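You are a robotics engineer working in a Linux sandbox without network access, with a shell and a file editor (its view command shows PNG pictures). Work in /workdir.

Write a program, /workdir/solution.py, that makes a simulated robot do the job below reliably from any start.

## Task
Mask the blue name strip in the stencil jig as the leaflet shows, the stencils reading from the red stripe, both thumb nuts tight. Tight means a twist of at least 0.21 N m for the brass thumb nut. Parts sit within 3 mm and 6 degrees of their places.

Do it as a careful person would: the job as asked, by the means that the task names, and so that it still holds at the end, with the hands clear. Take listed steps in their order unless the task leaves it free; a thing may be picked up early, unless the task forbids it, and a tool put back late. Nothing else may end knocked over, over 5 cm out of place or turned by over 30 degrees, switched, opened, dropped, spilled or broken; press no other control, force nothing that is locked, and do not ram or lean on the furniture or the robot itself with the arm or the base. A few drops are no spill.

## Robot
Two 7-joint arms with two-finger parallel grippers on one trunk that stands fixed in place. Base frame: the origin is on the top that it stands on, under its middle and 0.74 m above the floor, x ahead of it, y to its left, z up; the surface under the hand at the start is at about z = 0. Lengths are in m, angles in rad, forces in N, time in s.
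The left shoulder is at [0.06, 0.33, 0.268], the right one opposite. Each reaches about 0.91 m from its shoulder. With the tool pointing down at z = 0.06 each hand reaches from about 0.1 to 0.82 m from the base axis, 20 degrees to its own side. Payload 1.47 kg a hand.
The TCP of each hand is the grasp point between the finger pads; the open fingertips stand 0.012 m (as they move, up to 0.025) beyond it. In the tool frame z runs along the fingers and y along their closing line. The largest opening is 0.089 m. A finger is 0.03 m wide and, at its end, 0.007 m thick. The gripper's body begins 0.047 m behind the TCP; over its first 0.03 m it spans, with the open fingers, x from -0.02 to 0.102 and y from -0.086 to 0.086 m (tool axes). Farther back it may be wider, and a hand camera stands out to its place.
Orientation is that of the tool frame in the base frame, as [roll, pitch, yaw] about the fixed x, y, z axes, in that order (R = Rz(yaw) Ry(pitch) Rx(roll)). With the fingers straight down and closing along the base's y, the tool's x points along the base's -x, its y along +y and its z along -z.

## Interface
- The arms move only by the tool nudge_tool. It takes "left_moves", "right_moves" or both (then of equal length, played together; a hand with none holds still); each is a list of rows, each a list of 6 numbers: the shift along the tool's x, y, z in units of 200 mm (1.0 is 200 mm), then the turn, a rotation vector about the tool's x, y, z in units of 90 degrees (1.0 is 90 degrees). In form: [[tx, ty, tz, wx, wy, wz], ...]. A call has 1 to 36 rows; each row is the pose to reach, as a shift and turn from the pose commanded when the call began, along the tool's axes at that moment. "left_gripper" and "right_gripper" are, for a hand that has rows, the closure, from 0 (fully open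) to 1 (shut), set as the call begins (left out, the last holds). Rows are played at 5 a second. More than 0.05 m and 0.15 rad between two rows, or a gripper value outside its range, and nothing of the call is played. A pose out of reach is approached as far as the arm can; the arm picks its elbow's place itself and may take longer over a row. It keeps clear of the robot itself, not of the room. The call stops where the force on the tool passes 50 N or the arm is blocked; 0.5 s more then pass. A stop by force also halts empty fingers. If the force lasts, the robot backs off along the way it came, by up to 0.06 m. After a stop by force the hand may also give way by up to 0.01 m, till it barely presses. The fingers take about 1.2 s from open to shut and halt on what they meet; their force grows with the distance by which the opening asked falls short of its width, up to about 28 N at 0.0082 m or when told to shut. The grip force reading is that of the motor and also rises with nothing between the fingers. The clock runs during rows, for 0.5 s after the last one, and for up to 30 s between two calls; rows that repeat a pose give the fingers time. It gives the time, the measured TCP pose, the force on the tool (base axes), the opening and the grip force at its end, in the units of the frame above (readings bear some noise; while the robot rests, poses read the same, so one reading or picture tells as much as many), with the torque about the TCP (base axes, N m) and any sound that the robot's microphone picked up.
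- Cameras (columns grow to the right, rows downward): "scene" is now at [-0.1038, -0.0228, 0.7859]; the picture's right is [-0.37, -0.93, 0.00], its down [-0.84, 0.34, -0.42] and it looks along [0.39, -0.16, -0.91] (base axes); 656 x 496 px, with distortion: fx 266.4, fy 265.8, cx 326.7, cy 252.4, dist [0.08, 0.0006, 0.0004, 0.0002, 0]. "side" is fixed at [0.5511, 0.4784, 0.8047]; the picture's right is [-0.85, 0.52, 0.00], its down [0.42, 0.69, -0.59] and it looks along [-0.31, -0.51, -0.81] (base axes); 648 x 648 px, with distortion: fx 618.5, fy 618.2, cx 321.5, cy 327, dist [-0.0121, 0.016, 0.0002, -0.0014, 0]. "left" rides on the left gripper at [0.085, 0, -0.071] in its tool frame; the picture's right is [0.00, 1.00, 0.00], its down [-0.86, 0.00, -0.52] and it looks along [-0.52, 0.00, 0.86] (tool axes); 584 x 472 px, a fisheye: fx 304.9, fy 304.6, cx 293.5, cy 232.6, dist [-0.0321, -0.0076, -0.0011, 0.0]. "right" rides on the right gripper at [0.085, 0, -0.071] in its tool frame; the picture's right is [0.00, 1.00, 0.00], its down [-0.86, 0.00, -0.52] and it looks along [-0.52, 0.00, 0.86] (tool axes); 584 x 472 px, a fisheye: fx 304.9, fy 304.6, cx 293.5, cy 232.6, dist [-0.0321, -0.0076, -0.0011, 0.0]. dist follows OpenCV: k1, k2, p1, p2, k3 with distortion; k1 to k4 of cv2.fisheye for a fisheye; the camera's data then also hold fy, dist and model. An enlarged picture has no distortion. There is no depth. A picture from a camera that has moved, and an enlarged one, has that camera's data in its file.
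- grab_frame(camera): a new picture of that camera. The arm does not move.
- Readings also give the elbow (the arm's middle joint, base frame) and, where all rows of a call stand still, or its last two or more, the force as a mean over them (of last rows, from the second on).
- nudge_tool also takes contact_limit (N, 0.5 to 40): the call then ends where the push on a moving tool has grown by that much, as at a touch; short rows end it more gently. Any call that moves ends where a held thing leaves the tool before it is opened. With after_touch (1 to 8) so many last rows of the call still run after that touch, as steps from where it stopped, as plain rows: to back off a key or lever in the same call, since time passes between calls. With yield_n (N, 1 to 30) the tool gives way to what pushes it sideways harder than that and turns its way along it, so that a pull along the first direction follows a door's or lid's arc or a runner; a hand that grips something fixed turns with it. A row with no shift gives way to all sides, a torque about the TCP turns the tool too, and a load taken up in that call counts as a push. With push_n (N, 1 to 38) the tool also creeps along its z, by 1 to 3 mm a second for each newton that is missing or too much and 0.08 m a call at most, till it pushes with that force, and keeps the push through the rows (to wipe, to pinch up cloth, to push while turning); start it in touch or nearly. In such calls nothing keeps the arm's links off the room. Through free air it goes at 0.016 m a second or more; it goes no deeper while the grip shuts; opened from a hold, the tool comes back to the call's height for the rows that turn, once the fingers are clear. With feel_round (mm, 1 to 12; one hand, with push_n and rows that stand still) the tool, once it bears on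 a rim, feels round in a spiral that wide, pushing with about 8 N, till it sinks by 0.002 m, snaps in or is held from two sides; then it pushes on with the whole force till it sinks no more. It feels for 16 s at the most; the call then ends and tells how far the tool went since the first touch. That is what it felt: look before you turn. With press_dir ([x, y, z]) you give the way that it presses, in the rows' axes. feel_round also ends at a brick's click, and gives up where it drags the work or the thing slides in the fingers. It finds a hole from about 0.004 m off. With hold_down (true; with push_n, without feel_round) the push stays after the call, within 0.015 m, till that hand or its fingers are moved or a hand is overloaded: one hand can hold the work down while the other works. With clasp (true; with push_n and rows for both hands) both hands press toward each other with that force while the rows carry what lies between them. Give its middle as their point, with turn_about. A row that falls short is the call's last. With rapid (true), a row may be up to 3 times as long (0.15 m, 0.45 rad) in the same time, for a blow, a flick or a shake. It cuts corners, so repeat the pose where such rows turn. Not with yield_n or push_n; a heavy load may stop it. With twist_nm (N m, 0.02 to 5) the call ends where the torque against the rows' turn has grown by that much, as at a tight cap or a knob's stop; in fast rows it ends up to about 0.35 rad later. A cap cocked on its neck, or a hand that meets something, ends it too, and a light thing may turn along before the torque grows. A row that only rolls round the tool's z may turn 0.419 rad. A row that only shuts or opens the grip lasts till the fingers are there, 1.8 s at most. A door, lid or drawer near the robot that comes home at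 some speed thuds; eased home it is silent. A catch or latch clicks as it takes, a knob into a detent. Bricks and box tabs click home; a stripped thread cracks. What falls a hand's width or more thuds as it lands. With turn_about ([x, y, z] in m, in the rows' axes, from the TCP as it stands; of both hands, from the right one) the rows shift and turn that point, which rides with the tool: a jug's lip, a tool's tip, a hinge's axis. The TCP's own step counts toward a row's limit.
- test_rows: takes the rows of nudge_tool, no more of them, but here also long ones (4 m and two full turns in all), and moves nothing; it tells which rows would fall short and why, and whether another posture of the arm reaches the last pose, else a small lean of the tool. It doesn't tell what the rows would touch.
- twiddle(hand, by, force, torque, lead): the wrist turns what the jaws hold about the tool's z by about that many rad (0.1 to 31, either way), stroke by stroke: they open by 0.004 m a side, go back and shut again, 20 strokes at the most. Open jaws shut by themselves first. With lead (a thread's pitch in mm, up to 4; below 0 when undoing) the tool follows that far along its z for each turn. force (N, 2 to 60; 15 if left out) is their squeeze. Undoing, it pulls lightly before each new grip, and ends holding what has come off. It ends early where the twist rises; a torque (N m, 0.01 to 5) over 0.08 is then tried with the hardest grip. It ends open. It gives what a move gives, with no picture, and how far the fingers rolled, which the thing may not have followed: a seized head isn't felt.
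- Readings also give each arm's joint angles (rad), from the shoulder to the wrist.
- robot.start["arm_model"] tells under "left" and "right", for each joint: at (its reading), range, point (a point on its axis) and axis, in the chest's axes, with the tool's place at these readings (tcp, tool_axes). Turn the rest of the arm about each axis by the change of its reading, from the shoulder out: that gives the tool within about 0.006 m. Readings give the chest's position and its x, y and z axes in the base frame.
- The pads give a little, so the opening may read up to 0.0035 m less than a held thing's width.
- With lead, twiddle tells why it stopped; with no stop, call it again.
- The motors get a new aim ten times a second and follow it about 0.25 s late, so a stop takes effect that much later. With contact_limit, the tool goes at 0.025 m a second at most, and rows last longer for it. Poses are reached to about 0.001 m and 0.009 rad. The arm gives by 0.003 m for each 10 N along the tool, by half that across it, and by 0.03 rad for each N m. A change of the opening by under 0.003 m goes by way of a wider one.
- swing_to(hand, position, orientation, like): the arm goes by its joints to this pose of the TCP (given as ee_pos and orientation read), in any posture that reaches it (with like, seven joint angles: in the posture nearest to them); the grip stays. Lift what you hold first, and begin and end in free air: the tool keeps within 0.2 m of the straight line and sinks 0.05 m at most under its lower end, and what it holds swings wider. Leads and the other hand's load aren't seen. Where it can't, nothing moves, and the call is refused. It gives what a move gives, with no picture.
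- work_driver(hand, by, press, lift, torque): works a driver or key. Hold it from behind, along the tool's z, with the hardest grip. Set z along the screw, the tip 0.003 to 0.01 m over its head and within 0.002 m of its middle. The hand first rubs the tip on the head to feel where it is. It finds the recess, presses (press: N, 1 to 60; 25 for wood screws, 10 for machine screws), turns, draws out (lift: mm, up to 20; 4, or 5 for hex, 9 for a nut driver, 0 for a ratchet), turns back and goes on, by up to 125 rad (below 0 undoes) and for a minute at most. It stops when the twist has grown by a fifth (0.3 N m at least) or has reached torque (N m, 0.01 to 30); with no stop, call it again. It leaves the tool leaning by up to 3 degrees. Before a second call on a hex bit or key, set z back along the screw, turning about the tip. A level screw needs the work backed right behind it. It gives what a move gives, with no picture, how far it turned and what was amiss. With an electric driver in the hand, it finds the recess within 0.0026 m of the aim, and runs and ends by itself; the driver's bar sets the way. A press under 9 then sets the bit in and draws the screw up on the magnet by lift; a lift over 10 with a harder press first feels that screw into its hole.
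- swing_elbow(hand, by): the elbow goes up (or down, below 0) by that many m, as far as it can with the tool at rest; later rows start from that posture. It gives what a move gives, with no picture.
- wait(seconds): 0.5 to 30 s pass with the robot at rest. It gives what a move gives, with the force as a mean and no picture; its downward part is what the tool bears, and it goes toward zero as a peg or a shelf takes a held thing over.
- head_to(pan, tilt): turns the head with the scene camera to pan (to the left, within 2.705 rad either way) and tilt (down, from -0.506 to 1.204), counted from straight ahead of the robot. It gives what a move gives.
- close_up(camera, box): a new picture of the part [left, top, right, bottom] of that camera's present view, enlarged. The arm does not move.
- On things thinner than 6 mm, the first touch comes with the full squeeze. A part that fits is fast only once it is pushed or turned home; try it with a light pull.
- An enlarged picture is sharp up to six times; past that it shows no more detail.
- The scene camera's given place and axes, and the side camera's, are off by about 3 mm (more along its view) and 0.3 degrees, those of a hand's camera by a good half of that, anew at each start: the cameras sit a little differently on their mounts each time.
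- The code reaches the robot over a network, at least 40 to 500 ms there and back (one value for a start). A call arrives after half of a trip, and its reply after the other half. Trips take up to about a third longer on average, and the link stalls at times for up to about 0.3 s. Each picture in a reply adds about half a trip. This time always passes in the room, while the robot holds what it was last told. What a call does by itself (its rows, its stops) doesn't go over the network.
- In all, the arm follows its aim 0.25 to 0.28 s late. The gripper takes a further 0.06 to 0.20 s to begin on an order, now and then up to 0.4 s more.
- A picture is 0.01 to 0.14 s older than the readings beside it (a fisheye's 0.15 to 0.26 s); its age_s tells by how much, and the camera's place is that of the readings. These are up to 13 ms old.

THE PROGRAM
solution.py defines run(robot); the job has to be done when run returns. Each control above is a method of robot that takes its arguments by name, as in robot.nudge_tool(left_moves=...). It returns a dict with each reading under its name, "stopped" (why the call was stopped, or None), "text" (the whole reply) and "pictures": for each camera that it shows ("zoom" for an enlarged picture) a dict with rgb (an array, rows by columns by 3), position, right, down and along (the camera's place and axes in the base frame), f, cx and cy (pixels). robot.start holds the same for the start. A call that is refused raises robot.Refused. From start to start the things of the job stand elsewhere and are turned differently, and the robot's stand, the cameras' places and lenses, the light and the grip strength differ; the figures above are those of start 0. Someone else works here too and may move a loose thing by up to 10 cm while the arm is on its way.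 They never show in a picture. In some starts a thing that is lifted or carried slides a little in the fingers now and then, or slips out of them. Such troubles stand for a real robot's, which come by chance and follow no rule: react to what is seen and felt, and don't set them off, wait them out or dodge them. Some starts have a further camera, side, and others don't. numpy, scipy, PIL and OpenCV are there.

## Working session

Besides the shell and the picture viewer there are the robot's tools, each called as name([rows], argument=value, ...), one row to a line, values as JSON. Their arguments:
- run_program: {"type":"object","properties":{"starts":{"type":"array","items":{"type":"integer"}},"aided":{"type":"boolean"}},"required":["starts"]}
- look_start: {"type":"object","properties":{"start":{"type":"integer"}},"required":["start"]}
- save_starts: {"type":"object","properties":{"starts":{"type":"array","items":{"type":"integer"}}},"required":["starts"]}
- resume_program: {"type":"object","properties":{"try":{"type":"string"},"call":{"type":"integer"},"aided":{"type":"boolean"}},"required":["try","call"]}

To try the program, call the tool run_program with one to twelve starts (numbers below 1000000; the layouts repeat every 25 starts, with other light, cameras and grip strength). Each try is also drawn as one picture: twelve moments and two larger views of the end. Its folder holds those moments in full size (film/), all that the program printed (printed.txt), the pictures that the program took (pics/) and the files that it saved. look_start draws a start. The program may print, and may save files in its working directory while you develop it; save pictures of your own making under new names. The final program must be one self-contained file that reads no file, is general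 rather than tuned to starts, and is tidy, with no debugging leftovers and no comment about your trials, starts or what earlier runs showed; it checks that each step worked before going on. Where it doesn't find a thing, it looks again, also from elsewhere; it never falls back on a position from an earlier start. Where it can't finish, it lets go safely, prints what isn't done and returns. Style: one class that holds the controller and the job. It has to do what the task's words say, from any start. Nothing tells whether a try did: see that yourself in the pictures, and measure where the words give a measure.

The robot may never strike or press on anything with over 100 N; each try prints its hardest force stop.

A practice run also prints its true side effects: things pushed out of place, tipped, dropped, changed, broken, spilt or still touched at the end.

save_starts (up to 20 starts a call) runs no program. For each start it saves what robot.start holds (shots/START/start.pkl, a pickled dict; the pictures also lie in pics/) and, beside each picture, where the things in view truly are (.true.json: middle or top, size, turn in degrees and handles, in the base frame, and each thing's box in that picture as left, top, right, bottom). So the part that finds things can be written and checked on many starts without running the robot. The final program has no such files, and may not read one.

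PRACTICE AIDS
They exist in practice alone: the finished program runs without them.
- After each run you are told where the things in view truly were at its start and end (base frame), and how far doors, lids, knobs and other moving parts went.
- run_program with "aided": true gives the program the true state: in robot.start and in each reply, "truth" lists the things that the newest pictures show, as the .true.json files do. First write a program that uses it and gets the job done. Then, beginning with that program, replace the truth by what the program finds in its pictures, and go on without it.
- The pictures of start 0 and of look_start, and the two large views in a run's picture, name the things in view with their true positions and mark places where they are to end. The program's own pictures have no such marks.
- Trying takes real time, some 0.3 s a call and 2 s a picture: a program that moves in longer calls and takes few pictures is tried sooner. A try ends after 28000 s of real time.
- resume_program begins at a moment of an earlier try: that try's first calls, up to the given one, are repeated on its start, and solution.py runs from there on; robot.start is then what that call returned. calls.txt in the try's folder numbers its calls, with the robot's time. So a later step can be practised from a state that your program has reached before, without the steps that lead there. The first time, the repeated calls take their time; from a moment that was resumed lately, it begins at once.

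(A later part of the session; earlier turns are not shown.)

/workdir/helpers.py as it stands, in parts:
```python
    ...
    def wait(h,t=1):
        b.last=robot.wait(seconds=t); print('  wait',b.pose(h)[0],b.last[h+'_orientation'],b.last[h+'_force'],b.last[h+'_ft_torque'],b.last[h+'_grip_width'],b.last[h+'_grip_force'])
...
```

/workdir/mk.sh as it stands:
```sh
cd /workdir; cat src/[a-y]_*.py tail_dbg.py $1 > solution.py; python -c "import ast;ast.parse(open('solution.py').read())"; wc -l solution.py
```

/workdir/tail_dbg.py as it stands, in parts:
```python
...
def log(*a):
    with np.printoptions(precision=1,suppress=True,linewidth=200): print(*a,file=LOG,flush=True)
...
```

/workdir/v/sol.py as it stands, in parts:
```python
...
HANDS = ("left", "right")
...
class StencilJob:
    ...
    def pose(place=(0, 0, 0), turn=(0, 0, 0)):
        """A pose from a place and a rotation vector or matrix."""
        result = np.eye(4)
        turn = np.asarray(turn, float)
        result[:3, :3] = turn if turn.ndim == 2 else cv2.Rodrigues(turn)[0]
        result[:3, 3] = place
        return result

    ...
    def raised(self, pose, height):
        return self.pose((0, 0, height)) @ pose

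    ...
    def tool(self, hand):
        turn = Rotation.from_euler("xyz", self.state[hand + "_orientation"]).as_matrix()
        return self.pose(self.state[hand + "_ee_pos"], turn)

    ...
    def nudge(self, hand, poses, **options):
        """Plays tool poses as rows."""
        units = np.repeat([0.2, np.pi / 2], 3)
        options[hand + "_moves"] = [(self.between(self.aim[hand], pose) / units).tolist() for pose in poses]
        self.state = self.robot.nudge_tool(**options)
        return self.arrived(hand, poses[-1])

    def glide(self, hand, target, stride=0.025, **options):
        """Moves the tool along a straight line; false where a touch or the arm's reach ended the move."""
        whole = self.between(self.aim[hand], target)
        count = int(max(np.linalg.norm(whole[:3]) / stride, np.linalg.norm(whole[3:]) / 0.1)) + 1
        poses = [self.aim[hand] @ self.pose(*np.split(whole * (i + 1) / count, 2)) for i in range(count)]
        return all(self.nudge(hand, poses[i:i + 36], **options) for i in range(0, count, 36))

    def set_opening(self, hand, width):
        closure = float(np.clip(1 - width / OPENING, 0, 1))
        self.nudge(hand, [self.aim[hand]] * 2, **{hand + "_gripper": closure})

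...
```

```bash
cd /workdir; grep -E "wrench|twiddle|lifted" runs/042_start323/log.txt | tail -14 | cut -c1-120; cat > x7.py <<'E'

RESUME=('042_start323',CALL)
def main(J):
    hand=[h for h in HANDS if J.held[h]][0]; R=J.robot; base=J.aim[hand]
    def yaw():
        x=R.grab_frame(camera=hand)
        return min([t for t in x['truth'] if 'nut' in t['name']],key=lambda t:np.linalg.norm(np.array(t['centre'])-J.tool(hand)[:3,3]))['yaw']
    def tq(n=3): return round(float(np.mean([R.wait(seconds=0.5)[hand+'_ft_torque'][2] for _ in range(n)])),3)
    def turn(step):
        J.nudge(hand,[J.aim[hand]@J.pose(turn=(0,0,step))]); return J.state[hand+'_ft_torque'][2]
    log('start',yaw(),tq(6)); J.set_opening(hand,0); log('shut',yaw(),tq(6),J.state[hand+'_grip_force'])
    for i in range(14):
        a=turn(-0.04); log('back',i,a,tq(),yaw())
    for i in range(34):
        a=turn(0.03); log('on',i,a,tq(),yaw(),J.state[hand+'_grip_width'])
        if i in(18,22): R.wait(seconds=15); log('  hold',tq(6),yaw())
E
```

```text
#439 t772 lifted [0.9, -0.9, -1.1] 27.1
#464 t811 lifted [0.6, 0.5, -1.5] 27.3
#490 t864 lifted [0.5, -0.2, -0.2] 28.0
#498 t939 twiddle 4.4 [-0.1 -0.6  0.1] [ 1.  1. -1.] 
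#499 t1001 twiddle 1.2 [-0.5 -0.2 -0.9] [ 3. -1.  0.] 
  #500 STOP twiddle the twist at the wrist rose to the torque asked for
#500 t1036 twiddle -0.3 [-0.1 -0.8  0.4] [-3. -3. -3.] 
#505 t1044 wrench [0, 0.21, 0.47]
#518 t1064 lifted [0.1, -0.5, -0.5] 27.9
#526 t1141 twiddle 6.0 [ 0.6 -0.3 -0.9] [-1. -4. -1.] 
#527 t1204 twiddle 2.4 [ 0.4 -0.8 -0.7] [1. 0. 2.] 
  #528 STOP twiddle the twist at the wrist rose to the torque asked for
#528 t1238 twiddle 2.5 [ 0.2  0.2 -0.8] [-2.  3.  3.] 
#532 t1246 wrench [0, 0.41]
```

```bash
cd /workdir && sed -i 's/CALL/500/' x7.py && sh mk.sh x7.py
```

```text
1693 solution.py
```

resume_program(try="042_start323", call=500, aided=true)

```text
start 323: the program ran to its end; ended at 1348 s after 271 calls; force stops 0; side effects: stencil nut1 is still touched; picture: runs/046_start323/film.png
truly, at the start (base frame, m): blue name strip middle [0.234, -0.01, 0.019], turned -114.0 degrees; arrow stencil middle [0.181, 0.213, 0.015], turned 60.0 degrees; one stencil middle [0.397, 0.299, 0.019], turned -170.0 degrees; zero stencil middle [0.391, 0.415, 0.01], turned -99.0 degrees; zero stencil middle [0.215, 0.302, 0.015], turned 90.0 degrees; letter stencil middle [0.488, 0.203, 0.019], turned -173.0 degrees; star stencil middle [0.475, 0.099, 0.019], turned 144.0 degrees; black clamp frame middle [0.313, -0.331, 0.02], turned 174.0 degrees; brass thumb nut middle [0.33, -0.231, 0.018], turned -68.0 degrees; brass thumb nut middle [0.122, -0.11, 0.009], turned 2.0 degrees; stencil leaflet middle [0.636, -0.01, 0.142], turned -90.0 degrees; stencil jig middle [0.372, -0.01, 0.036], turned -90.0 degrees; stencil work board middle [0.472, -0.01, 0.009], turned -90.0 degrees
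truly, at the end (base frame, m): blue name strip middle [0.371, -0.01, 0.031], turned -90.0 degrees; arrow stencil middle [0.37, 0.091, 0.033], turned -90.0 degrees; one stencil middle [0.37, 0.051, 0.033], turned -90.0 degrees; zero stencil middle [0.37, 0.011, 0.033], turned 90.0 degrees; zero stencil middle [0.371, -0.029, 0.033], turned 90.0 degrees; letter stencil middle [0.371, -0.069, 0.033], turned -90.0 degrees; star stencil middle [0.372, -0.109, 0.033], turned -90.0 degrees; black clamp frame middle [0.371, -0.009, 0.048], turned 90.0 degrees; brass thumb nut middle [0.372, 0.137, 0.062], turned -101.0 degrees; brass thumb nut middle [0.122, -0.11, 0.009], turned 2.0 degrees; stencil jig middle [0.371, -0.009, 0.036], turned -90.0 degrees; stencil work board middle [0.472, -0.01, 0.009], turned -90.0 degrees; stencil leaflet middle [0.636, -0.01, 0.142], turned -90.0 degrees
seated 8 t 1348 calls 771
```

```bash
cd /workdir && cp final_041.py solution.py; grep -v STOP runs/046_start323/log.txt | cut -c1-100
```

```text
start -88.0 0.013
shut -88.0 0.007 28.0
back 0 -0.18 -0.047 -86.0
back 1 -0.12 -0.027 -84.0
back 2 -0.14 -0.057 -81.0
back 3 -0.07 -0.027 -79.0
back 4 -0.07 -0.003 -76.0
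back 5 -0.06 -0.04 -74.0
back 6 -0.03 -0.04 -72.0
back 7 -0.02 -0.01 -70.0
back 8 -0.07 -0.023 -67.0
back 9 -0.04 -0.01 -65.0
back 10 -0.04 -0.03 -63.0
back 11 -0.04 -0.02 -60.0
back 12 -0.04 0.003 -58.0
back 13 0.02 -0.033 -56.0
on 0 0.02 -0.003 -58.0 0.0288
on 1 0.01 0.02 -59.0 0.0288
on 2 0.05 0.01 -61.0 0.0288
on 3 0.0 -0.017 -63.0 0.0288
on 4 0.04 0.013 -64.0 0.0288
on 5 -0.01 0.023 -66.0 0.0288
on 6 0.02 0.003 -68.0 0.0288
on 7 0.07 0.013 -70.0 0.0288
on 8 0.07 0.04 -71.0 0.0288
on 9 0.08 0.01 -73.0 0.0288
on 10 0.1 0.043 -75.0 0.0288
on 11 0.06 0.04 -76.0 0.0288
on 12 0.05 0.043 -78.0 0.0288
on 13 0.09 0.033 -80.0 0.0288
on 14 0.05 0.04 -81.0 0.0288
on 15 0.16 0.06 -83.0 0.0288
on 16 0.09 0.04 -84.0 0.0288
on 17 0.2 0.1 -86.0 0.0288
on 18 0.22 0.07 -88.0 0.0288
  hold 0.045 -88.0
on 19 0.31 0.097 -89.0 0.0288
on 20 0.24 0.05 -91.0 0.0288
on 21 0.35 0.1 -92.0 0.0288
on 22 0.31 0.08 -93.0 0.0292
  hold 0.083 -93.0
on 23 0.22 0.167 -95.0 0.0292
on 24 0.36 0.047 -96.0 0.0292
on 25 0.35 0.133 -97.0 0.0292
on 26 0.36 0.16 -98.0 0.0292
on 27 0.43 0.127 -99.0 0.0292
on 28 0.37 0.213 -100.0 0.0292
on 29 0.36 0.093 -100.0 0.0292
on 30 0.35 0.053 -100.0 0.0292
on 31 0.24 0.163 -101.0 0.0292
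on 32 0.32 0.103 -101.0 0.03
on 33 0.28 0.13 -101.0 0.03
```

```bash
cd /workdir; cat > x7.py <<'E'

RESUME=('042_start317',440)
def main(J):
    hand=[h for h in HANDS if J.held[h]][0]; R=J.robot; base=J.aim[hand]
    def yaw():
        x=R.grab_frame(camera=hand)
        return min([t for t in x['truth'] if 'nut' in t['name']],key=lambda t:np.linalg.norm(np.array(t['centre'])-J.tool(hand)[:3,3]))['yaw']
    def ready(dz,a=-1.0):
        J.set_opening(hand,0.045); J.glide(hand,J.raised(base,dz)@J.pose(turn=(0,0,a))); J.set_opening(hand,0)
    def turn(step,n,**o):
        J.nudge(hand,[J.aim[hand]@J.pose(turn=(0,0,step*(i+1))) for i in range(n)],**o)
        return J.state[hand+'_ft_torque'][2]
    def reset():
        y0=yaw()
        for k in range(4):
            ready(-0.004,0.5); turn(-0.05,20)
            if (yaw()-y0)%360>12 and (yaw()-y0)%360<180: break
        J.state=R.twiddle(hand=hand,by=6,torque=0.15); J.aim[hand]=J.tool(hand); log('reset',k,yaw())
    D=-0.004
    log('start',yaw())
    for r in range(3): ready(D); t=[turn(0.11,1) for i in range(17)]; log('B steps .11',max(t),yaw())
    reset()
    for r in range(3): ready(D); turn(0.05,36); log('C rows .05',yaw())
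    reset()
    for r in range(3): ready(D); turn(0.02,36); log('F rows .02',yaw())
    reset()
    for r in range(2): ready(D); t=[turn(0.03,2) for i in range(20)]; log('D steps .06',sorted(t)[-4:],yaw())
    reset()
    for r in range(3): ready(0); turn(0.02,36); log('G high rows .02',yaw())
    J.set_opening(hand,0.045)
E
sh mk.sh x7.py
```

```text
1707 solution.py
```

```bash
cd /workdir && cat x7.py && md5sum solution.py final_041.py && ls runs | tail -8
```

```text
RESUME=('042_start317',440)
def main(J):
    hand=[h for h in HANDS if J.held[h]][0]; R=J.robot; base=J.aim[hand]
    def yaw():
        x=R.grab_frame(camera=hand)
        return min([t for t in x['truth'] if 'nut' in t['name']],key=lambda t:np.linalg.norm(np.array(t['centre'])-J.tool(hand)[:3,3]))['yaw']
    def ready(dz,a=-1.0):
        J.set_opening(hand,0.045); J.glide(hand,J.raised(base,dz)@J.pose(turn=(0,0,a))); J.set_opening(hand,0)
    def turn(step,n,**o):
        J.nudge(hand,[J.aim[hand]@J.pose(turn=(0,0,step*(i+1))) for i in range(n)],**o)
        return J.state[hand+'_ft_torque'][2]
    def reset():
        y0=yaw()
        for k in range(4):
            ready(-0.004,0.5); turn(-0.05,20)
            if (yaw()-y0)%360>12 and (yaw()-y0)%360<180: break
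        J.state=R.twiddle(hand=hand,by=6,torque=0.15); J.aim[hand]=J.tool(hand); log('reset',k,yaw())
    D=-0.004
    log('start',yaw())
    for r in range(3): ready(D); t=[turn(0.11,1) for i in range(17)]; log('B steps .11',max(t),yaw())
    reset()
    for r in range(3): ready(D); turn(0.05,36); log('C rows .05',yaw())
    reset()
    for r in range(3): ready(D); turn(0.02,36); log('F rows .02',yaw())
    reset()
    for r in range(2): ready(D); t=[turn(0.03,2) for i in range(20)]; log('D steps .06',sorted(t)[-4:],yaw())
    reset()
    for r in range(3): ready(0); turn(0.02,36); log('G high rows .02',yaw())
    J.set_opening(hand,0.045)
bbf504e18b21827f9f9c77450dfa3e58  solution.py
de37c51f78cad54c4eae3f85a9498032  final_041.py
042_start320
042_start321
042_start322
042_start323
043_start318
044_start318
045_start317
046_start323
```

```bash
cd /workdir && cat src/h_job.py
```

```text
    # ------------------------------------------------------------------ handling a part

    def holding(self, hand):
        part = self.held[hand]
        return part is not None and abs(self.state[hand + "_grip_width"] - part["width"] + 0.001) < 0.004

    def measure_held(self, hand):
        """Fits the pose of the part in the fingers, where it may have slid; false if it can't be seen there."""
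        part = self.held[hand]
        kind, model = part["kind"], self.models[part["name"] or part["kind"]]
        view = self.zoom(hand, self.corners(kind, self.tool(hand) @ part["in_hand"], 0.012))
        tool = view["given"] @ np.linalg.inv(self.pose(CAMERA_PLACE, CAMERA_AXES))
        fits = []
        for shift, turn in SLIDES:
            start = tool @ self.pose(shift, (0, turn, 0)) @ part["in_hand"]
            pose = self.refine(view, model, start, IN_FINGERS[kind], *RADII[kind], axes=tool[:3, :3])
            fits.append((self.agreement(view, model, pose) - 0.05 * any((*shift, turn)), pose))
            if fits[0][0] > 0.8:
                break
        merit, pose = max(fits, key=lambda fit: fit[0])
        self.dbg("held", hand, merit, len(fits), view, model, pose, part["in_hand"], np.linalg.inv(tool) @ pose)
        if merit > 0.5:
            part["in_hand"] = np.linalg.inv(tool) @ pose
        return merit > 0.5

    def shows(self, hand, part, pose):
        """Whether a close picture bears out that a part lies in this pose."""
        view = self.zoom(hand, self.corners(part["kind"], pose, 0.012))
        edges, found = self.confirm(view, self.models[part["name"] or part["kind"]], pose)
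        error = self.between(pose, found)
        self.dbg("shows", part, edges, error, found)
        return edges > 0.45 and np.linalg.norm(error[:3]) < 0.003 and (part["kind"] == "nut" or abs(error[5]) < 0.08)

    def carry_to(self, hand, pose, stride=0.025, **options):
        """Moves the held part along a straight line to a pose."""
        return self.glide(hand, pose @ np.linalg.inv(self.held[hand]["in_hand"]), stride, **options)

    def grasp(self, part, plan):
        """From over a part: goes down, sees that it is still there and grips it."""
        hand, tool = plan["hand"], part["pose"] @ plan["tool"]
        above, near = tool @ self.pose((0, 0, -0.08)), tool @ self.pose((0, 0, -0.04))
        self.set_opening(hand, plan["opening"])
        if self.glide(hand, above) and self.glide(hand, near, 0.01, contact_limit=8):
            if part.get("on stud") or self.shows(hand, part, part["pose"]):
                self.glide(hand, tool, 0.004, contact_limit=6)
        if np.linalg.norm(self.tool(hand)[:3, 3] - tool[:3, 3]) < 0.004:
            self.set_opening(hand, 0)
            in_hand = self.centred(np.linalg.inv(self.tool(hand)) @ part["pose"], np.linalg.inv(plan["tool"]))
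            self.held[hand] = {**part, "width": plan["width"], "in_hand": in_hand}
        if self.holding(hand):
            return True
        self.held[hand] = None
        self.setbacks.append((hand, tool))
        self.set_opening(hand, plan["opening"])
        self.glide(hand, above)
        return False

    def lift(self, hand):
        """Lifts the gripped part clear of its neighbours, but lets go of one that holds fast."""
        start, height = self.aim[hand], LIFT[self.held[hand]["kind"]]
        self.glide(hand, self.raised(start, 0.012), 0.003, contact_limit=10)
        if self.state["stopped"] and self.holding(hand):
            self.setbacks.append((hand, start))
            self.glide(hand, start, 0.003, contact_limit=15)
            self.let_go(hand)
            return False
        self.dbg("lifted", self.state[hand + "_force"], self.state[hand + "_grip_force"])
        # Where the arm is in its own way straight up, it goes back the way it came.
        if not self.glide(hand, self.raised(start, height), 0.02) and self.holding(hand):
            self.glide(hand, start @ self.pose((0, 0, -height)), 0.02)
        return self.holding(hand)

    def centred(self, found, planned):
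        """A part's pose in the hand once the fingers have squared it up and drawn it to their middle."""
        slip = self.between(np.eye(4), found @ np.linalg.inv(planned)) * (1, 0, 1, 0, 1, 0)
        return self.pose(slip[:3], slip[3:]) @ planned

    def forget(self, part):
        self.loose = [other for other in self.loose if other is not part]

    def bring(self, plan):
        """Carries the held part to over its goal."""
        hand = plan["hand"]
        part = self.held[hand]
        tool = self.raised(plan["goal"], 0.7 * LIFT[part["kind"]]) @ np.linalg.inv(part["in_hand"])
        joints, reached = self.converge(hand, tool[None], plan["there"][None])
        return reached[0] and self.travel(hand, joints[0]) and self.holding(hand)

    def height(self, hand, goal):
        """How high the held part is over a goal."""
        return (self.tool(hand) @ self.held[hand]["in_hand"])[2, 3] - goal[2, 3]

    def lower(self, hand, goal, force):
        """Lowers the held part till it rests on something; returns how high over the goal it then is."""
        if self.carry_to(hand, self.raised(goal, 0.024), 0.012, contact_limit=force + 4):
            self.carry_to(hand, self.raised(goal, -0.005), 0.002, contact_limit=force)
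        self.dbg("touched", hand, self.height(hand, goal))
        # The arm backs off from a touch, and may lift the part again by a little.
        if self.holding(hand) and 0.001 < self.height(hand, goal) < 0.005:
            self.press(hand, push_n=force / 2)
        self.dbg("lowered", hand, self.height(hand, goal))
        return self.height(hand, goal)

    def press(self, hand, **options):
        """Presses the held part straight down, with the tool's own feel for force."""
        down = -self.aim[hand][2, :3]
        self.state = self.robot.nudge_tool(press_dir=down.tolist(), **options, **{hand + "_moves": [[0.0] * 6] * 2})
        self.aim[hand] = self.tool(hand)

    def let_go(self, hand):
        """Opens the fingers and draws the hand back; returns the part, in the pose where it was left."""
        part, self.held[hand] = self.held[hand], None
        part["pose"] = self.tool(hand) @ part["in_hand"]
        self.aim[hand] = self.tool(hand)
        self.set_opening(hand, min(part["width"] + 0.012, OPENING))
        self.glide(hand, self.aim[hand] @ self.pose((0, 0, -0.03)), 0.01)
        self.glide(hand, self.aim[hand] @ self.pose((0, 0, 0.03 - RETREAT[part["kind"]])), **{hand + "_gripper": 0.0})
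        return part

    def set_aside(self, plan):
        """Puts the held part down on the plan's goal, and looks how it lies there."""
        hand = plan["hand"]
        if not self.bring(plan):
            return False
        self.measure_held(hand)
        self.lower(hand, plan["goal"], 5)
        part = self.let_go(hand)
        if not self.inspect(hand, part):
            return False
        self.loose.append(part)
        return True

    def hover(self, hand, goal):
        """Holds the part over a goal and measures it there."""
        return self.carry_to(hand, self.raised(goal, 0.035)) and self.holding(hand) and self.measure_held(hand)

    def insert(self, hand, seat):
        """Puts the held part into its seat, lifting it and trying again where it lands on something."""
        dithers = iter(np.array(DITHERS))
        shift = next(dithers)
        for tries in range(len(DITHERS) - 1):
            goal = self.pose(self.jig[:3, :2] @ shift) @ seat
            if not self.hover(hand, goal):
                return False
            height = self.lower(hand, goal, 8)
            if height < 0.0018 + 0.0001 * tries and self.holding(hand):
                return self.shows(hand, self.let_go(hand), seat)
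            # A peg's chamfer pushes a stencil toward its slot; one that lies just too high is on its neighbour.
            push = self.jig[:3, 0] @ self.state[hand + "_force"]
            if self.held[hand]["kind"] == "stencil" and height < 0.005 and abs(shift[0]) < 0.0015:
                shift = shift + (0.0007 if push > -2 else -0.0007, 0)
            else:
                shift = next(dithers)
        return False

    def find_stud(self, hand, seat):
        """Sets the held nut on its stud, feeling for the thread where it lands on the stud's end."""
        for dither in DITHERS:
            goal = self.raised(seat, THREAD_LENGTH) @ self.pose((*dither, 0))
            if not self.hover(hand, goal) or abs(self.held[hand]["in_hand"][0, 2]) > 0.09:
                return False
            highest = 0.0015
            if self.lower(hand, goal, 6) > highest and self.holding(hand):
                touch = self.tool(hand)
                self.press(hand, push_n=6, feel_round=5)
                self.dbg("felt", hand, self.height(hand, goal))
                if "sank" in (self.state["stopped"] or ""):
                    highest = 0.005
                else:
                    self.glide(hand, self.raised(touch, self.tool(hand)[2, 3] - touch[2, 3]))
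            # A nut that is on its thread is not lifted again, since the jig would come up with it.
            if not self.holding(hand) or -0.004 < self.height(hand, goal) < highest:
                return self.holding(hand)
        return False

    def regrip(self, plan):
        """Takes a nut that stands on its thread in the planned grip again, if it has slid in the fingers."""
        hand = plan["hand"]
        target = self.raised(plan["goal"], THREAD_LENGTH) @ plan["tool"]
        self.dbg("regrip", (self.tool(hand)[:3, 3] - target[:3, 3]) * 1000)
        if np.linalg.norm(self.tool(hand)[:3, 3] - target[:3, 3]) < 0.0035:
            return True
        self.set_opening(hand, plan["width"] + 0.016)
        self.held[hand]["in_hand"] = np.linalg.inv(plan["tool"])
        return self.glide(hand, target, 0.002, contact_limit=6)

    def wrench(self, hand):
        """Turns a nut on with the hardest grip, till the twist is ample or the fingers slip; returns the twist."""
        self.glide(hand, self.aim[hand] @ self.pose(turn=(0, 0, -1.0)))
        self.set_opening(hand, 0)
        twists = [0]
        while len(twists) < 18 and max(twists) < AMPLE_TWIST:
            self.nudge(hand, [self.aim[hand] @ self.pose(turn=(0, 0, 0.11))])
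            twists.append(self.state[hand + "_ft_torque"][2])
        self.set_opening(hand, 0.045)
        self.dbg("wrench", twists)
        return max(twists)

    def tighten(self, hand, seat):
        """Runs the nut down its stud, draws it tight and lets go; tells whether it is tight on the frame."""
        twist = 0
        for _ in range(7):
            self.state = self.robot.twiddle(hand=hand, by=31, lead=THREAD_PITCH_MM, torque=0.15)
            self.aim[hand] = self.tool(hand)
            self.dbg("twiddle", hand, self.height(hand, seat))
            if "twist" in (self.state["stopped"] or ""):
                twist = self.wrench(hand)
            elif self.state["stopped"] or self.height(hand, seat) > THREAD_LENGTH + 0.004:
                break
            if twist > ENOUGH_TWIST:
                break
        down = self.height(hand, seat) < 0.6 * THREAD_LENGTH
        return (self.shows(hand, self.let_go(hand), seat) or down) and twist > ENOUGH_TWIST

    # ------------------------------------------------------------------ the job

    def hems_in(self, other, part):
        """Whether another loose part lies so close to a part that it may be in the fingers' way."""
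        balls = self.part_balls(other["kind"], other["pose"])
        box = np.linalg.inv([part["pose"]]), np.array([HALF[part["kind"]]])
        return other is not part and self.gaps(balls[None, :, :3], balls[:, 3], box)[0] < 0.025

    def choose(self, step):
        """The loose part to handle next and a plan for it: straight to its seat if that is easy, else by a detour."""
        kind, name, _ = step
        strays = sorted(filter(self.on_jig, self.loose), key=lambda part: -part["pose"][2, 3])
        parts = (strays[:1] or [part for part in self.loose if part["name"] == name]
                 or [part for part in self.loose if part["kind"] == kind and part["name"] is None])
        plans = [(part, self.plan_direct(part, self.seats(*step))) for part in parts
                 if part["name"] == name and len(strays) < 2]
        if all(plan is None or plan["cost"] > 3 for _, plan in plans):
            plans += [(part, self.plan_detour(part, self.seats(*step))) for part in parts if not part.get("on stud")]
        if all(plan is None for _, plan in plans):
            plans = [(other, self.plan_detour(other, self.seats(*step))) for other in self.loose
                     if any(self.hems_in(other, part) for part in parts)]
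        return min([(part, plan) for part, plan in plans if plan is not None], default=(None, None),
                   key=lambda choice: choice[1]["cost"] + 2 * (not choice[1]["direct"]) - 2 * choice[0]["merit"])

    def reach_over(self, step):
        """Brings a hand over a part for this step and has a close look at it; returns the part and the plan."""
        looked = []
        for _ in range(7):
            part, plan = self.choose(step)
            if plan is None:
                break
            hand = plan["hand"]
            self.dbg("plan", part, plan)
            measured = (id(part), hand) in looked
            if measured and np.abs(plan["above"] - self.joints(hand)).max() < 0.3:
                return part, plan
            if not (self.make_way(hand) and self.travel(hand, plan["above"])):
                self.setbacks.append((hand, part["pose"] @ plan["tool"]))
            elif measured:
                return part, plan
            elif self.inspect(hand, part):
                self.dbg("seen", part)
                looked.append((id(part), hand))
            else:
                return part, None
        return None, None

    def deliver(self, part, plan):
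        """Does with the gripped part what the plan says."""
        hand, goal = plan["hand"], plan["goal"]
        if part.get("on stud"):
            return self.tighten(hand, goal)
        if not self.lift(hand):
            return False
        if not plan["direct"]:
            return self.set_aside(plan)
        if part["kind"] == "nut":
            return self.bring(plan) and self.find_stud(hand, goal) and self.regrip(plan) and self.tighten(hand, goal)
        return self.bring(plan) and self.insert(hand, goal)

    def attempt(self, step):
        """One try at a step of the leaflet; returns None if all went as planned, else where to look for the part."""
        part, plan = self.reach_over(step)
        if part is None:
            return []
        self.forget(part)
        if plan is None or not self.grasp(part, plan):
            return [part["pose"][:3, 3]]
        if not self.on_jig(part):
            self.home[part["name"]] = part["pose"]
        hand = plan["hand"]
        if self.deliver(part, plan):
            if plan["direct"]:
                self.seated.append({**part, "pose": plan["goal"], "step": step})
            return None
        if self.holding(hand):
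            self.setbacks.append((hand, plan["goal"] @ plan["tool"]))
            if self.put_back(part, plan):
                return None
        return [self.tool(hand)[:3, 3] * (1, 1, 0)]

    def put_back(self, part, plan):
        """Returns the held part to where it lay, or else sets it down right where the hand is."""
        hand = plan["hand"]
        self.glide(hand, self.raised(self.aim[hand], 0.03))
        homes = [self.home.get(part["name"], part["pose"]), part["pose"]]
        back = self.best_set_down(part, [(plan, home, 10 * rank) for rank, home in enumerate(homes)])
        if back is not None and self.set_aside(back):
            return True
        self.set_down(hand)
        return False

    def set_down(self, hand):
        """Lowers whatever the hand holds till it rests on something, and lets go."""
        if self.holding(hand):
            self.glide(hand, self.raised(self.aim[hand], -self.aim[hand][2, 3]), 0.005, contact_limit=5)
            self.let_go(hand)

    def review(self):
        """Looks at the seated stencils again, and strikes off those that are not in their seats."""
        stencils = self.seated_stencils()
        for distance in (0.27, 0.2):
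            hand = self.look_at(np.mean([part["pose"][:3, 3] for part in stencils], 0), distance) if stencils else None
            stencils = [part for part in stencils if hand is None or not self.shows(hand, part, part["pose"])]
        self.seated = [part for part in self.seated if not any(part is other for other in stencils)]
        return [part["pose"][:3, 3] for part in stencils] or None

    def steps_left(self):
        return [step for step in STEPS if step not in [part["step"] for part in self.seated]]

    def assemble(self):
        """Works through the leaflet, and looks for the parts again after whatever goes amiss."""
        tries = Counter()
        self.survey()
        while self.steps_left() and tries[self.steps_left()[0]] < 15:
            step = self.steps_left()[0]
            tries[step] += 1
            covering = step[0] == "frame" or step[0] == "stencil" and tries[step] > 2
            lost = self.review() if covering and not any(map(self.on_jig, self.loose)) else None
            lost = lost or self.attempt(step)
            if lost is not None:
                self.held = {hand: None for hand in HANDS}
                if not lost or tries[step] % 3 == 0:
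                    self.loose = []
                self.survey(lost)

    def run(self):
        try:
            if self.find_jig():
                self.assemble()
        except self.robot.Refused as refusal:
            print(f"The robot refused a call: {refusal}")
        for hand in HANDS:
            self.set_down(hand)
        for hand in HANDS:
            self.make_way(hand)
        for _, name, _ in self.steps_left():
            print(f"Not done: the {name} is not in its place.")
```

resume_program(try="042_start317", call=440, aided=true)

```text
start 317: the program ran to its end; ended at 1449 s after 233 calls; force stops 0; side effects: none; picture: runs/047_start317/film.png
truly, at the start (base frame, m): blue name strip middle [0.23, -0.234, 0.019], turned 108.0 degrees; arrow stencil middle [0.351, 0.055, 0.015], turned -138.0 degrees; one stencil middle [0.203, 0.048, 0.015], turned -89.0 degrees; zero stencil middle [0.524, -0.054, 0.019], turned 45.0 degrees; zero stencil middle [0.045, -0.148, 0.01], turned 79.0 degrees; letter stencil middle [0.495, -0.28, 0.019], turned -21.0 degrees; star stencil middle [0.461, 0.038, 0.019], turned -104.0 degrees; black clamp frame middle [0.277, -0.617, 0.022], turned -3.0 degrees; brass thumb nut middle [0.209, -0.409, 0.018], turned 75.0 degrees; brass thumb nut middle [0.268, -0.426, 0.018], turned -64.0 degrees; stencil leaflet middle [0.636, -0.31, 0.142], turned -90.0 degrees; stencil work board middle [0.472, -0.31, 0.009], turned -90.0 degrees; stencil jig middle [0.372, -0.31, 0.036], turned -90.0 degrees
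truly, at the end (base frame, m): blue name strip middle [0.372, -0.31, 0.031], turned 90.0 degrees; arrow stencil middle [0.372, -0.21, 0.033], turned -90.0 degrees; one stencil middle [0.372, -0.25, 0.033], turned -90.0 degrees; zero stencil middle [0.372, -0.29, 0.033], turned 90.0 degrees; zero stencil middle [0.371, -0.33, 0.033], turned 90.0 degrees; letter stencil middle [0.372, -0.37, 0.033], turned -90.0 degrees; star stencil middle [0.371, -0.41, 0.033], turned -90.0 degrees; black clamp frame middle [0.372, -0.31, 0.048], turned -90.0 degrees; brass thumb nut middle [0.209, -0.409, 0.018], turned 75.0 degrees; brass thumb nut middle [0.372, -0.164, 0.062], turned -3.0 degrees; stencil jig middle [0.372, -0.31, 0.036], turned -90.0 degrees; stencil work board middle [0.472, -0.31, 0.009], turned -90.0 degrees; stencil leaflet middle [0.636, -0.31, 0.142], turned -90.0 degrees
seated 8 t 1449 calls 673
```

```bash
cd /workdir && cat runs/047_start317/log.txt | tail -40
```

```text
start 2.0
B steps .11 0.29 -3.0
B steps .11 0.32 -5.0
B steps .11 0.27 -6.0
  #526 STOP twiddle the twist at the wrist rose to the torque asked for
reset 3 -2.0
C rows .05 -3.0
C rows .05 -4.0
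C rows .05 -4.0
  #560 STOP twiddle the twist at the wrist rose to the torque asked for
reset 2 4.0
F rows .02 -1.0
F rows .02 -2.0
F rows .02 -3.0
  #589 STOP twiddle the twist at the wrist rose to the torque asked for
reset 1 5.0
D steps .06 [0.25, 0.27, 0.27, 0.31] -3.0
D steps .06 [0.23, 0.24, 0.24, 0.25] -4.0
  #656 STOP twiddle the twist at the wrist rose to the torque asked for
reset 2 6.0
G high rows .02 0.0
G high rows .02 -2.0
G high rows .02 -3.0
```

```bash
cd /workdir && cat src/a_head.py && grep -n "nut" src/g_plan.py src/e_fit.py src/c_motion.py | head -60
```

```text
"""Masks the blue name strip in the stencil jig, as the leaflet shows.

The strip goes between the pegs, six stencils go over it, the frame goes on the studs and two thumb nuts
clamp it.  Parts are found by colour and shape, then measured by fitting their edges in the hand cameras'
pictures: where they lie, again in the fingers, and once more after they are let go.

Poses are 4x4 matrices in the base frame, lengths are in metres.  The jig's frame has x in the reading
direction, y away from the red stripe and z up from the table.  A part's frame is at the middle of its box.
"""
import itertools
import time
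from collections import Counter

import cv2
import numpy as np
from scipy.sparse.csgraph import dijkstra
from scipy.spatial.transform import Rotation

HANDS = ("left", "right")

# The parts: half sizes, and the places where they belong in the jig's frame.
HALF = {"strip": (0.12, 0.022, 0.0095), "stencil": (0.0195, 0.0265, 0.01),
        "frame": (0.165, 0.04, 0.005), "nut": (0.015, 0.015, 0.0085)}
SMALL = ("stencil", "nut")
RIM_Z = 0.0025
BAR_Y, BAR_HALF = 0.0294, 0.0104
BARS = [((x * side, y * side, 0), half) for side in (1, -1)
        for x, y, half in ((0, BAR_Y, (0.1644, BAR_HALF, 0.005)), (0.14055, 0, (0.02385, 0.0398, 0.005)))]
LEAFLET = ("arrow", "one", "zero", "zero", "letter", "star")
SLOT_PITCH = 0.04
STUD_X = 0.146
BOARD_TOP = 0.009
SEAT_Z = {"strip": 0.0305, "stencil": 0.033, "frame": 0.048, "nut": 0.0615}
THREAD_LENGTH = 0.0075
THREAD_PITCH_MM = 1.25

# Twists at the wrist in N m: the least that counts as tight, with room for the reading's noise, and the one aimed at.
ENOUGH_TWIST = 0.25
AMPLE_TWIST = 0.4

# The leaflet's steps: the kind of part, its name and its place along the jig.
STEPS = [("strip", "strip", 0.0), *[("stencil", name, (slot - 2.5) * SLOT_PITCH) for slot, name in enumerate(LEAFLET)],
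         ("frame", "frame", 0.0), ("nut", "nut", -STUD_X), ("nut", "nut", STUD_X)]

# The places in the jig's frame from over which the parts are looked for.
LOOKOUTS = [(-0.25, -0.08), (0.25, -0.08), (0, -0.22), (0, 0.05), (-0.25, -0.28), (0.25, -0.28), (-0.42, 0.1),
            (0.42, 0.1)]

# The stencils' cut-outs in millimetres, upright as they are read.
GLYPHS = {"arrow": [[(-9, -13), (12, 0), (-9, 13)]],
          "one": [[(5, 14), (-1, 14), (-8, 8), (-8, 3), (-1, 7), (-1, -14), (5, -14)]],
          "zero": [[(side * x, side * y) for x, y in ((1.5, -14), (6, -14), (11, -9), (11, 9), (6, 14), (1.5, 14),
                                                      (1.5, 9), (6, 6.5), (6, -6.5), (1.5, -9))] for side in (1, -1)],
          "letter": [[(-11, -14), (-5, -14), (-5, 14), (-11, 14)],
                     [(-3, 0), (5, -14), (12, -14), (4, 0), (12, 14), (5, 14)]],
          "star": [[(0, 13.3), (-4, 4.3), (-13.8, 3.3), (-6.3, -3.3), (-8.5, -12.9), (0, -8), (8.5, -12.9),
                    (6.3, -3.3), (13.8, 3.3), (4, 4.3)]]}

# Weights on the logarithms of red, green and blue that set each thing off from its surroundings.
CUES = {"stripe": (1.5, -1.5, 0), "strip": (-2, 0, 2), "stencil": (-2, 4, -2), "nut": (-2, 4, -2),
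        "frame": (-3.5, 0, 0)}

# How a loose part may lie, as turns about its x and y: flat, leaning on an edge, on a side or upside down.
ATTITUDES = {"strip": [(0, 0), (0.25, 0), (-0.25, 0), (1.57, 0)],
             "frame": [(lean, 0) for lean in (0, 0.22, -0.22, 0.5, -0.5, 0.75, -0.75)],
             "stencil": [*itertools.product((0, 0.28, -0.28), repeat=2), (1.57, 0), (-1.57, 0), (0, 1.3), (0, -1.3),
                         (0, 1.8), (0, -1.8), (3.14, 0)],
             "nut": [(0, 0), (0.5, 0), (-0.5, 0), (1.57, 0), (-1.57, 0), (2.7, 0), (-2.7, 0), (3.14, 0)]}

# How far a fit searches for edges, round by round: first by colour, then for edges of any sort.
FINE = (0.002, 0.001, 0.001, 0.0005, 0.0005)
RADII = {"strip": ((0.008, 0.005, 0.003), FINE), "stencil": ((0.003, 0.002), FINE), "nut": ((0.003, 0.002), FINE),
         "frame": ((), (0.006, 0.006, 0.004, 0.003) + FINE)}

# How far a fit may move a part from where it starts, as shifts and turns: a loose one, and one in the fingers.
LOOSE = (0.01, 0.01, 0.01, 0.2, 0.2, 0.2)
LEVEL = (0.01, 0.01, 0.0003, 0.003, 0.003, 0.2)
IN_FINGERS = {"strip": (0.005, 0.0005, 0.002, 0.01, 0.1, 0.005), "stencil": (0.005, 0.0005, 0.005, 0.02, 0.1, 0.01),
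              "frame": (0.005, 0.0005, 0.002, 0.01, 0.1, 0.005), "nut": (0.003, 0.0005, 0.0001, 0.02, 0.1, 0.1)}

# Slides in the fingers from which a fit starts, as a shift and a turn about the closing line.
SLIDES = [((x, 0, z), turn) for turn in (0, 0.15, -0.15) for z in (0, 0.005) for x in (0, 0.006, -0.006)]

# Where a part is aimed beside its seat, try by try.
DITHERS = [(0, 0), (0, 0), (0.0007, 0.0007), (-0.0007, -0.0007), (0.0007, -0.0007), (-0.0007, 0.0007), (0, 0.0014),
           (0, -0.0014), (0, 0)]

# Fixed things round the jig, in its frame: (middle, half size, lean about x).
ROOM = [((0, 0, -0.1), (3, 3, 0.1), 0),                     # table
        ((0, 0.1, 0.0045), (0.37, 0.265, 0.0045), 0),       # work board
        ((0, 0.335, 0.087), (0.212, 0.103, 0.161), -0.524),  # leaflet
        ((0, 0.57, 0), (3, 0.2, 3), 0),                     # wall behind the leaflet
        ((0.87, 0, 0), (0.2, 3, 3), 0),                     # wall to the right
        ((0.32, -0.11, 0.013), (0.05, 0.006, 0.004), 0),    # the frame's rests
        ((0.32, 0.15, 0.013), (0.05, 0.006, 0.004), 0),
        ((0, 0, 0.011), (0.17, 0.055, 0.011), 0),           # jig plate
        ((0, 0, 0.008), (0.181, 0.066, 0.008), 0),          # corner blocks
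        ((0, 0, 0.026), (0.129, 0.033, 0.004), 0),          # pegs and end bars
        ((-STUD_X, 0, 0.032), (0.011, 0.011, 0.011), 0),    # spacers
        ((STUD_X, 0, 0.032), (0.011, 0.011, 0.011), 0),
        ((-STUD_X, 0, 0.05), (0.004, 0.004, 0.013), 0),     # studs
        ((STUD_X, 0, 0.05), (0.004, 0.004, 0.013), 0)]

# What the arms keep out of, in the base frame, till the jig is found and till the parts are: (middle, half size).
FAR_SIDE = ((1.5, 0, 0), (1, 3, 0.3))
TABLE_LAYER = ((0, 0, 0), (3, 3, 0.06))

# The head's pole between the arms, in the base frame: (middle, half size, lean about y).
POLE = [((0, 0, 0.025), (0.052, 0.052, 0.025), 0), ((-0.019, 0, 0.075), (0.091, 0.03, 0.035), 0),
        ((-0.085, 0, 0.41), (0.022, 0.022, 0.31), -0.245), ((-0.16, 0, 0.8), (0.12, 0.12, 0.12), 0)]

# Balls that cover the upright right arm, from its foot: (link, x, y, z, radius).  The left is its mirror.
LIMBS = np.array([
    (0, 0, 0, -0.01, 0.066), (0, 0, 0, 0.05, 0.053), (0, 0, 0, 0.095, 0.053), (0, 0, 0, 0.14, 0.053),
    (0, 0, 0, 0.185, 0.053), (1, 0, 0, 0.23, 0.053), (1, 0, 0, 0.268, 0.055), (1, 0, 0.045, 0.268, 0.052),
    (2, 0, 0.095, 0.268, 0.055), (2, 0, 0.105, 0.32, 0.047), (2, 0, 0.09, 0.375, 0.047),
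    (2, 0, 0.035, 0.41, 0.05), (2, 0, 0, 0.45, 0.05), (3, 0.01, 0, 0.5, 0.05), (3, 0.0525, 0.03, 0.561, 0.05),
    (4, 0.0525, -0.05, 0.561, 0.05), (4, 0.025, -0.06, 0.615, 0.047), (4, -0.005, -0.04, 0.665, 0.047),
    (4, -0.025, 0, 0.715, 0.048), (5, -0.025, -0.01, 0.77, 0.046), (5, -0.02, -0.055, 0.81, 0.042),
    (5, -0.02, -0.065, 0.86, 0.04), (5, -0.025, -0.05, 0.9035, 0.044), (6, -0.025, 0, 0.9035, 0.045),
    (6, -0.025, 0.045, 0.9035, 0.045), (6, -0.07, 0.035, 0.9, 0.043), (6, -0.101, 0, 0.89, 0.045),
    (6, -0.101, 0, 0.935, 0.043), (6, -0.101, 0, 0.975, 0.042)])
PARKED = np.array([-2.8, -0.35, 0, 0.9, 0, 2.59, 0])

# How far over a part the hand stands to look at it, and how high it lifts the part to carry it.
RETREAT = {"strip": 0.17, "stencil": 0.08, "frame": 0.17, "nut": 0.08}
LIFT = {"strip": 0.085, "stencil": 0.05, "frame": 0.085, "nut": 0.05}

# The gripper, in the tool's frame.
OPENING = 0.089
PALM = np.array([(0, 0.022, -0.08, 0.036), (0, -0.022, -0.08, 0.036), (0, 0.014, -0.125, 0.043),
                 (0, -0.014, -0.125, 0.043), (0.092, 0, -0.08, 0.02), (0.062, 0, -0.103, 0.018),
                 (-0.038, 0, -0.1, 0.027)])
CAMERA_PLACE = np.array([0.085, 0, -0.07])
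CAMERA_AXES = np.array([[0, -0.8558, -0.5173], [1, 0, 0], [0, -0.5173, 0.8558]])
ANGLES = np.linspace(0, 1.45, 1500)
src/g_plan.py:13:                  "nut": (0.011, 0.008)}[kind]
src/g_plan.py:21:            for yaw in np.arange(12) * np.pi / 6 if kind == "nut" else (0, np.pi):
src/g_plan.py:39:        if kind == "nut" and abs(down[2]) < 0.8:
src/g_plan.py:42:        if kind == "nut":
src/g_plan.py:141:        settles = {"stencil": 0.4, "nut": 0.6, "strip": 0.85, "frame": 0.85}[part["kind"]]
src/g_plan.py:178:        turns = 4 if kind == "nut" else 2 if kind != "stencil" or name == "zero" else 1
src/e_fit.py:81:            "nut": self.model("nut", [(ring(0, 0.0146, 12), -0.0035, 0.0085, 1), (ring(0, 0.009), -0.0085, -0.003, 1)],
src/e_fit.py:83:        models["hub"] = self.model("nut", [], 0.002, [(ring(0, 0.009), -0.0085, 1)], [(ring(0, 0.009), -0.0085, 0)])
```

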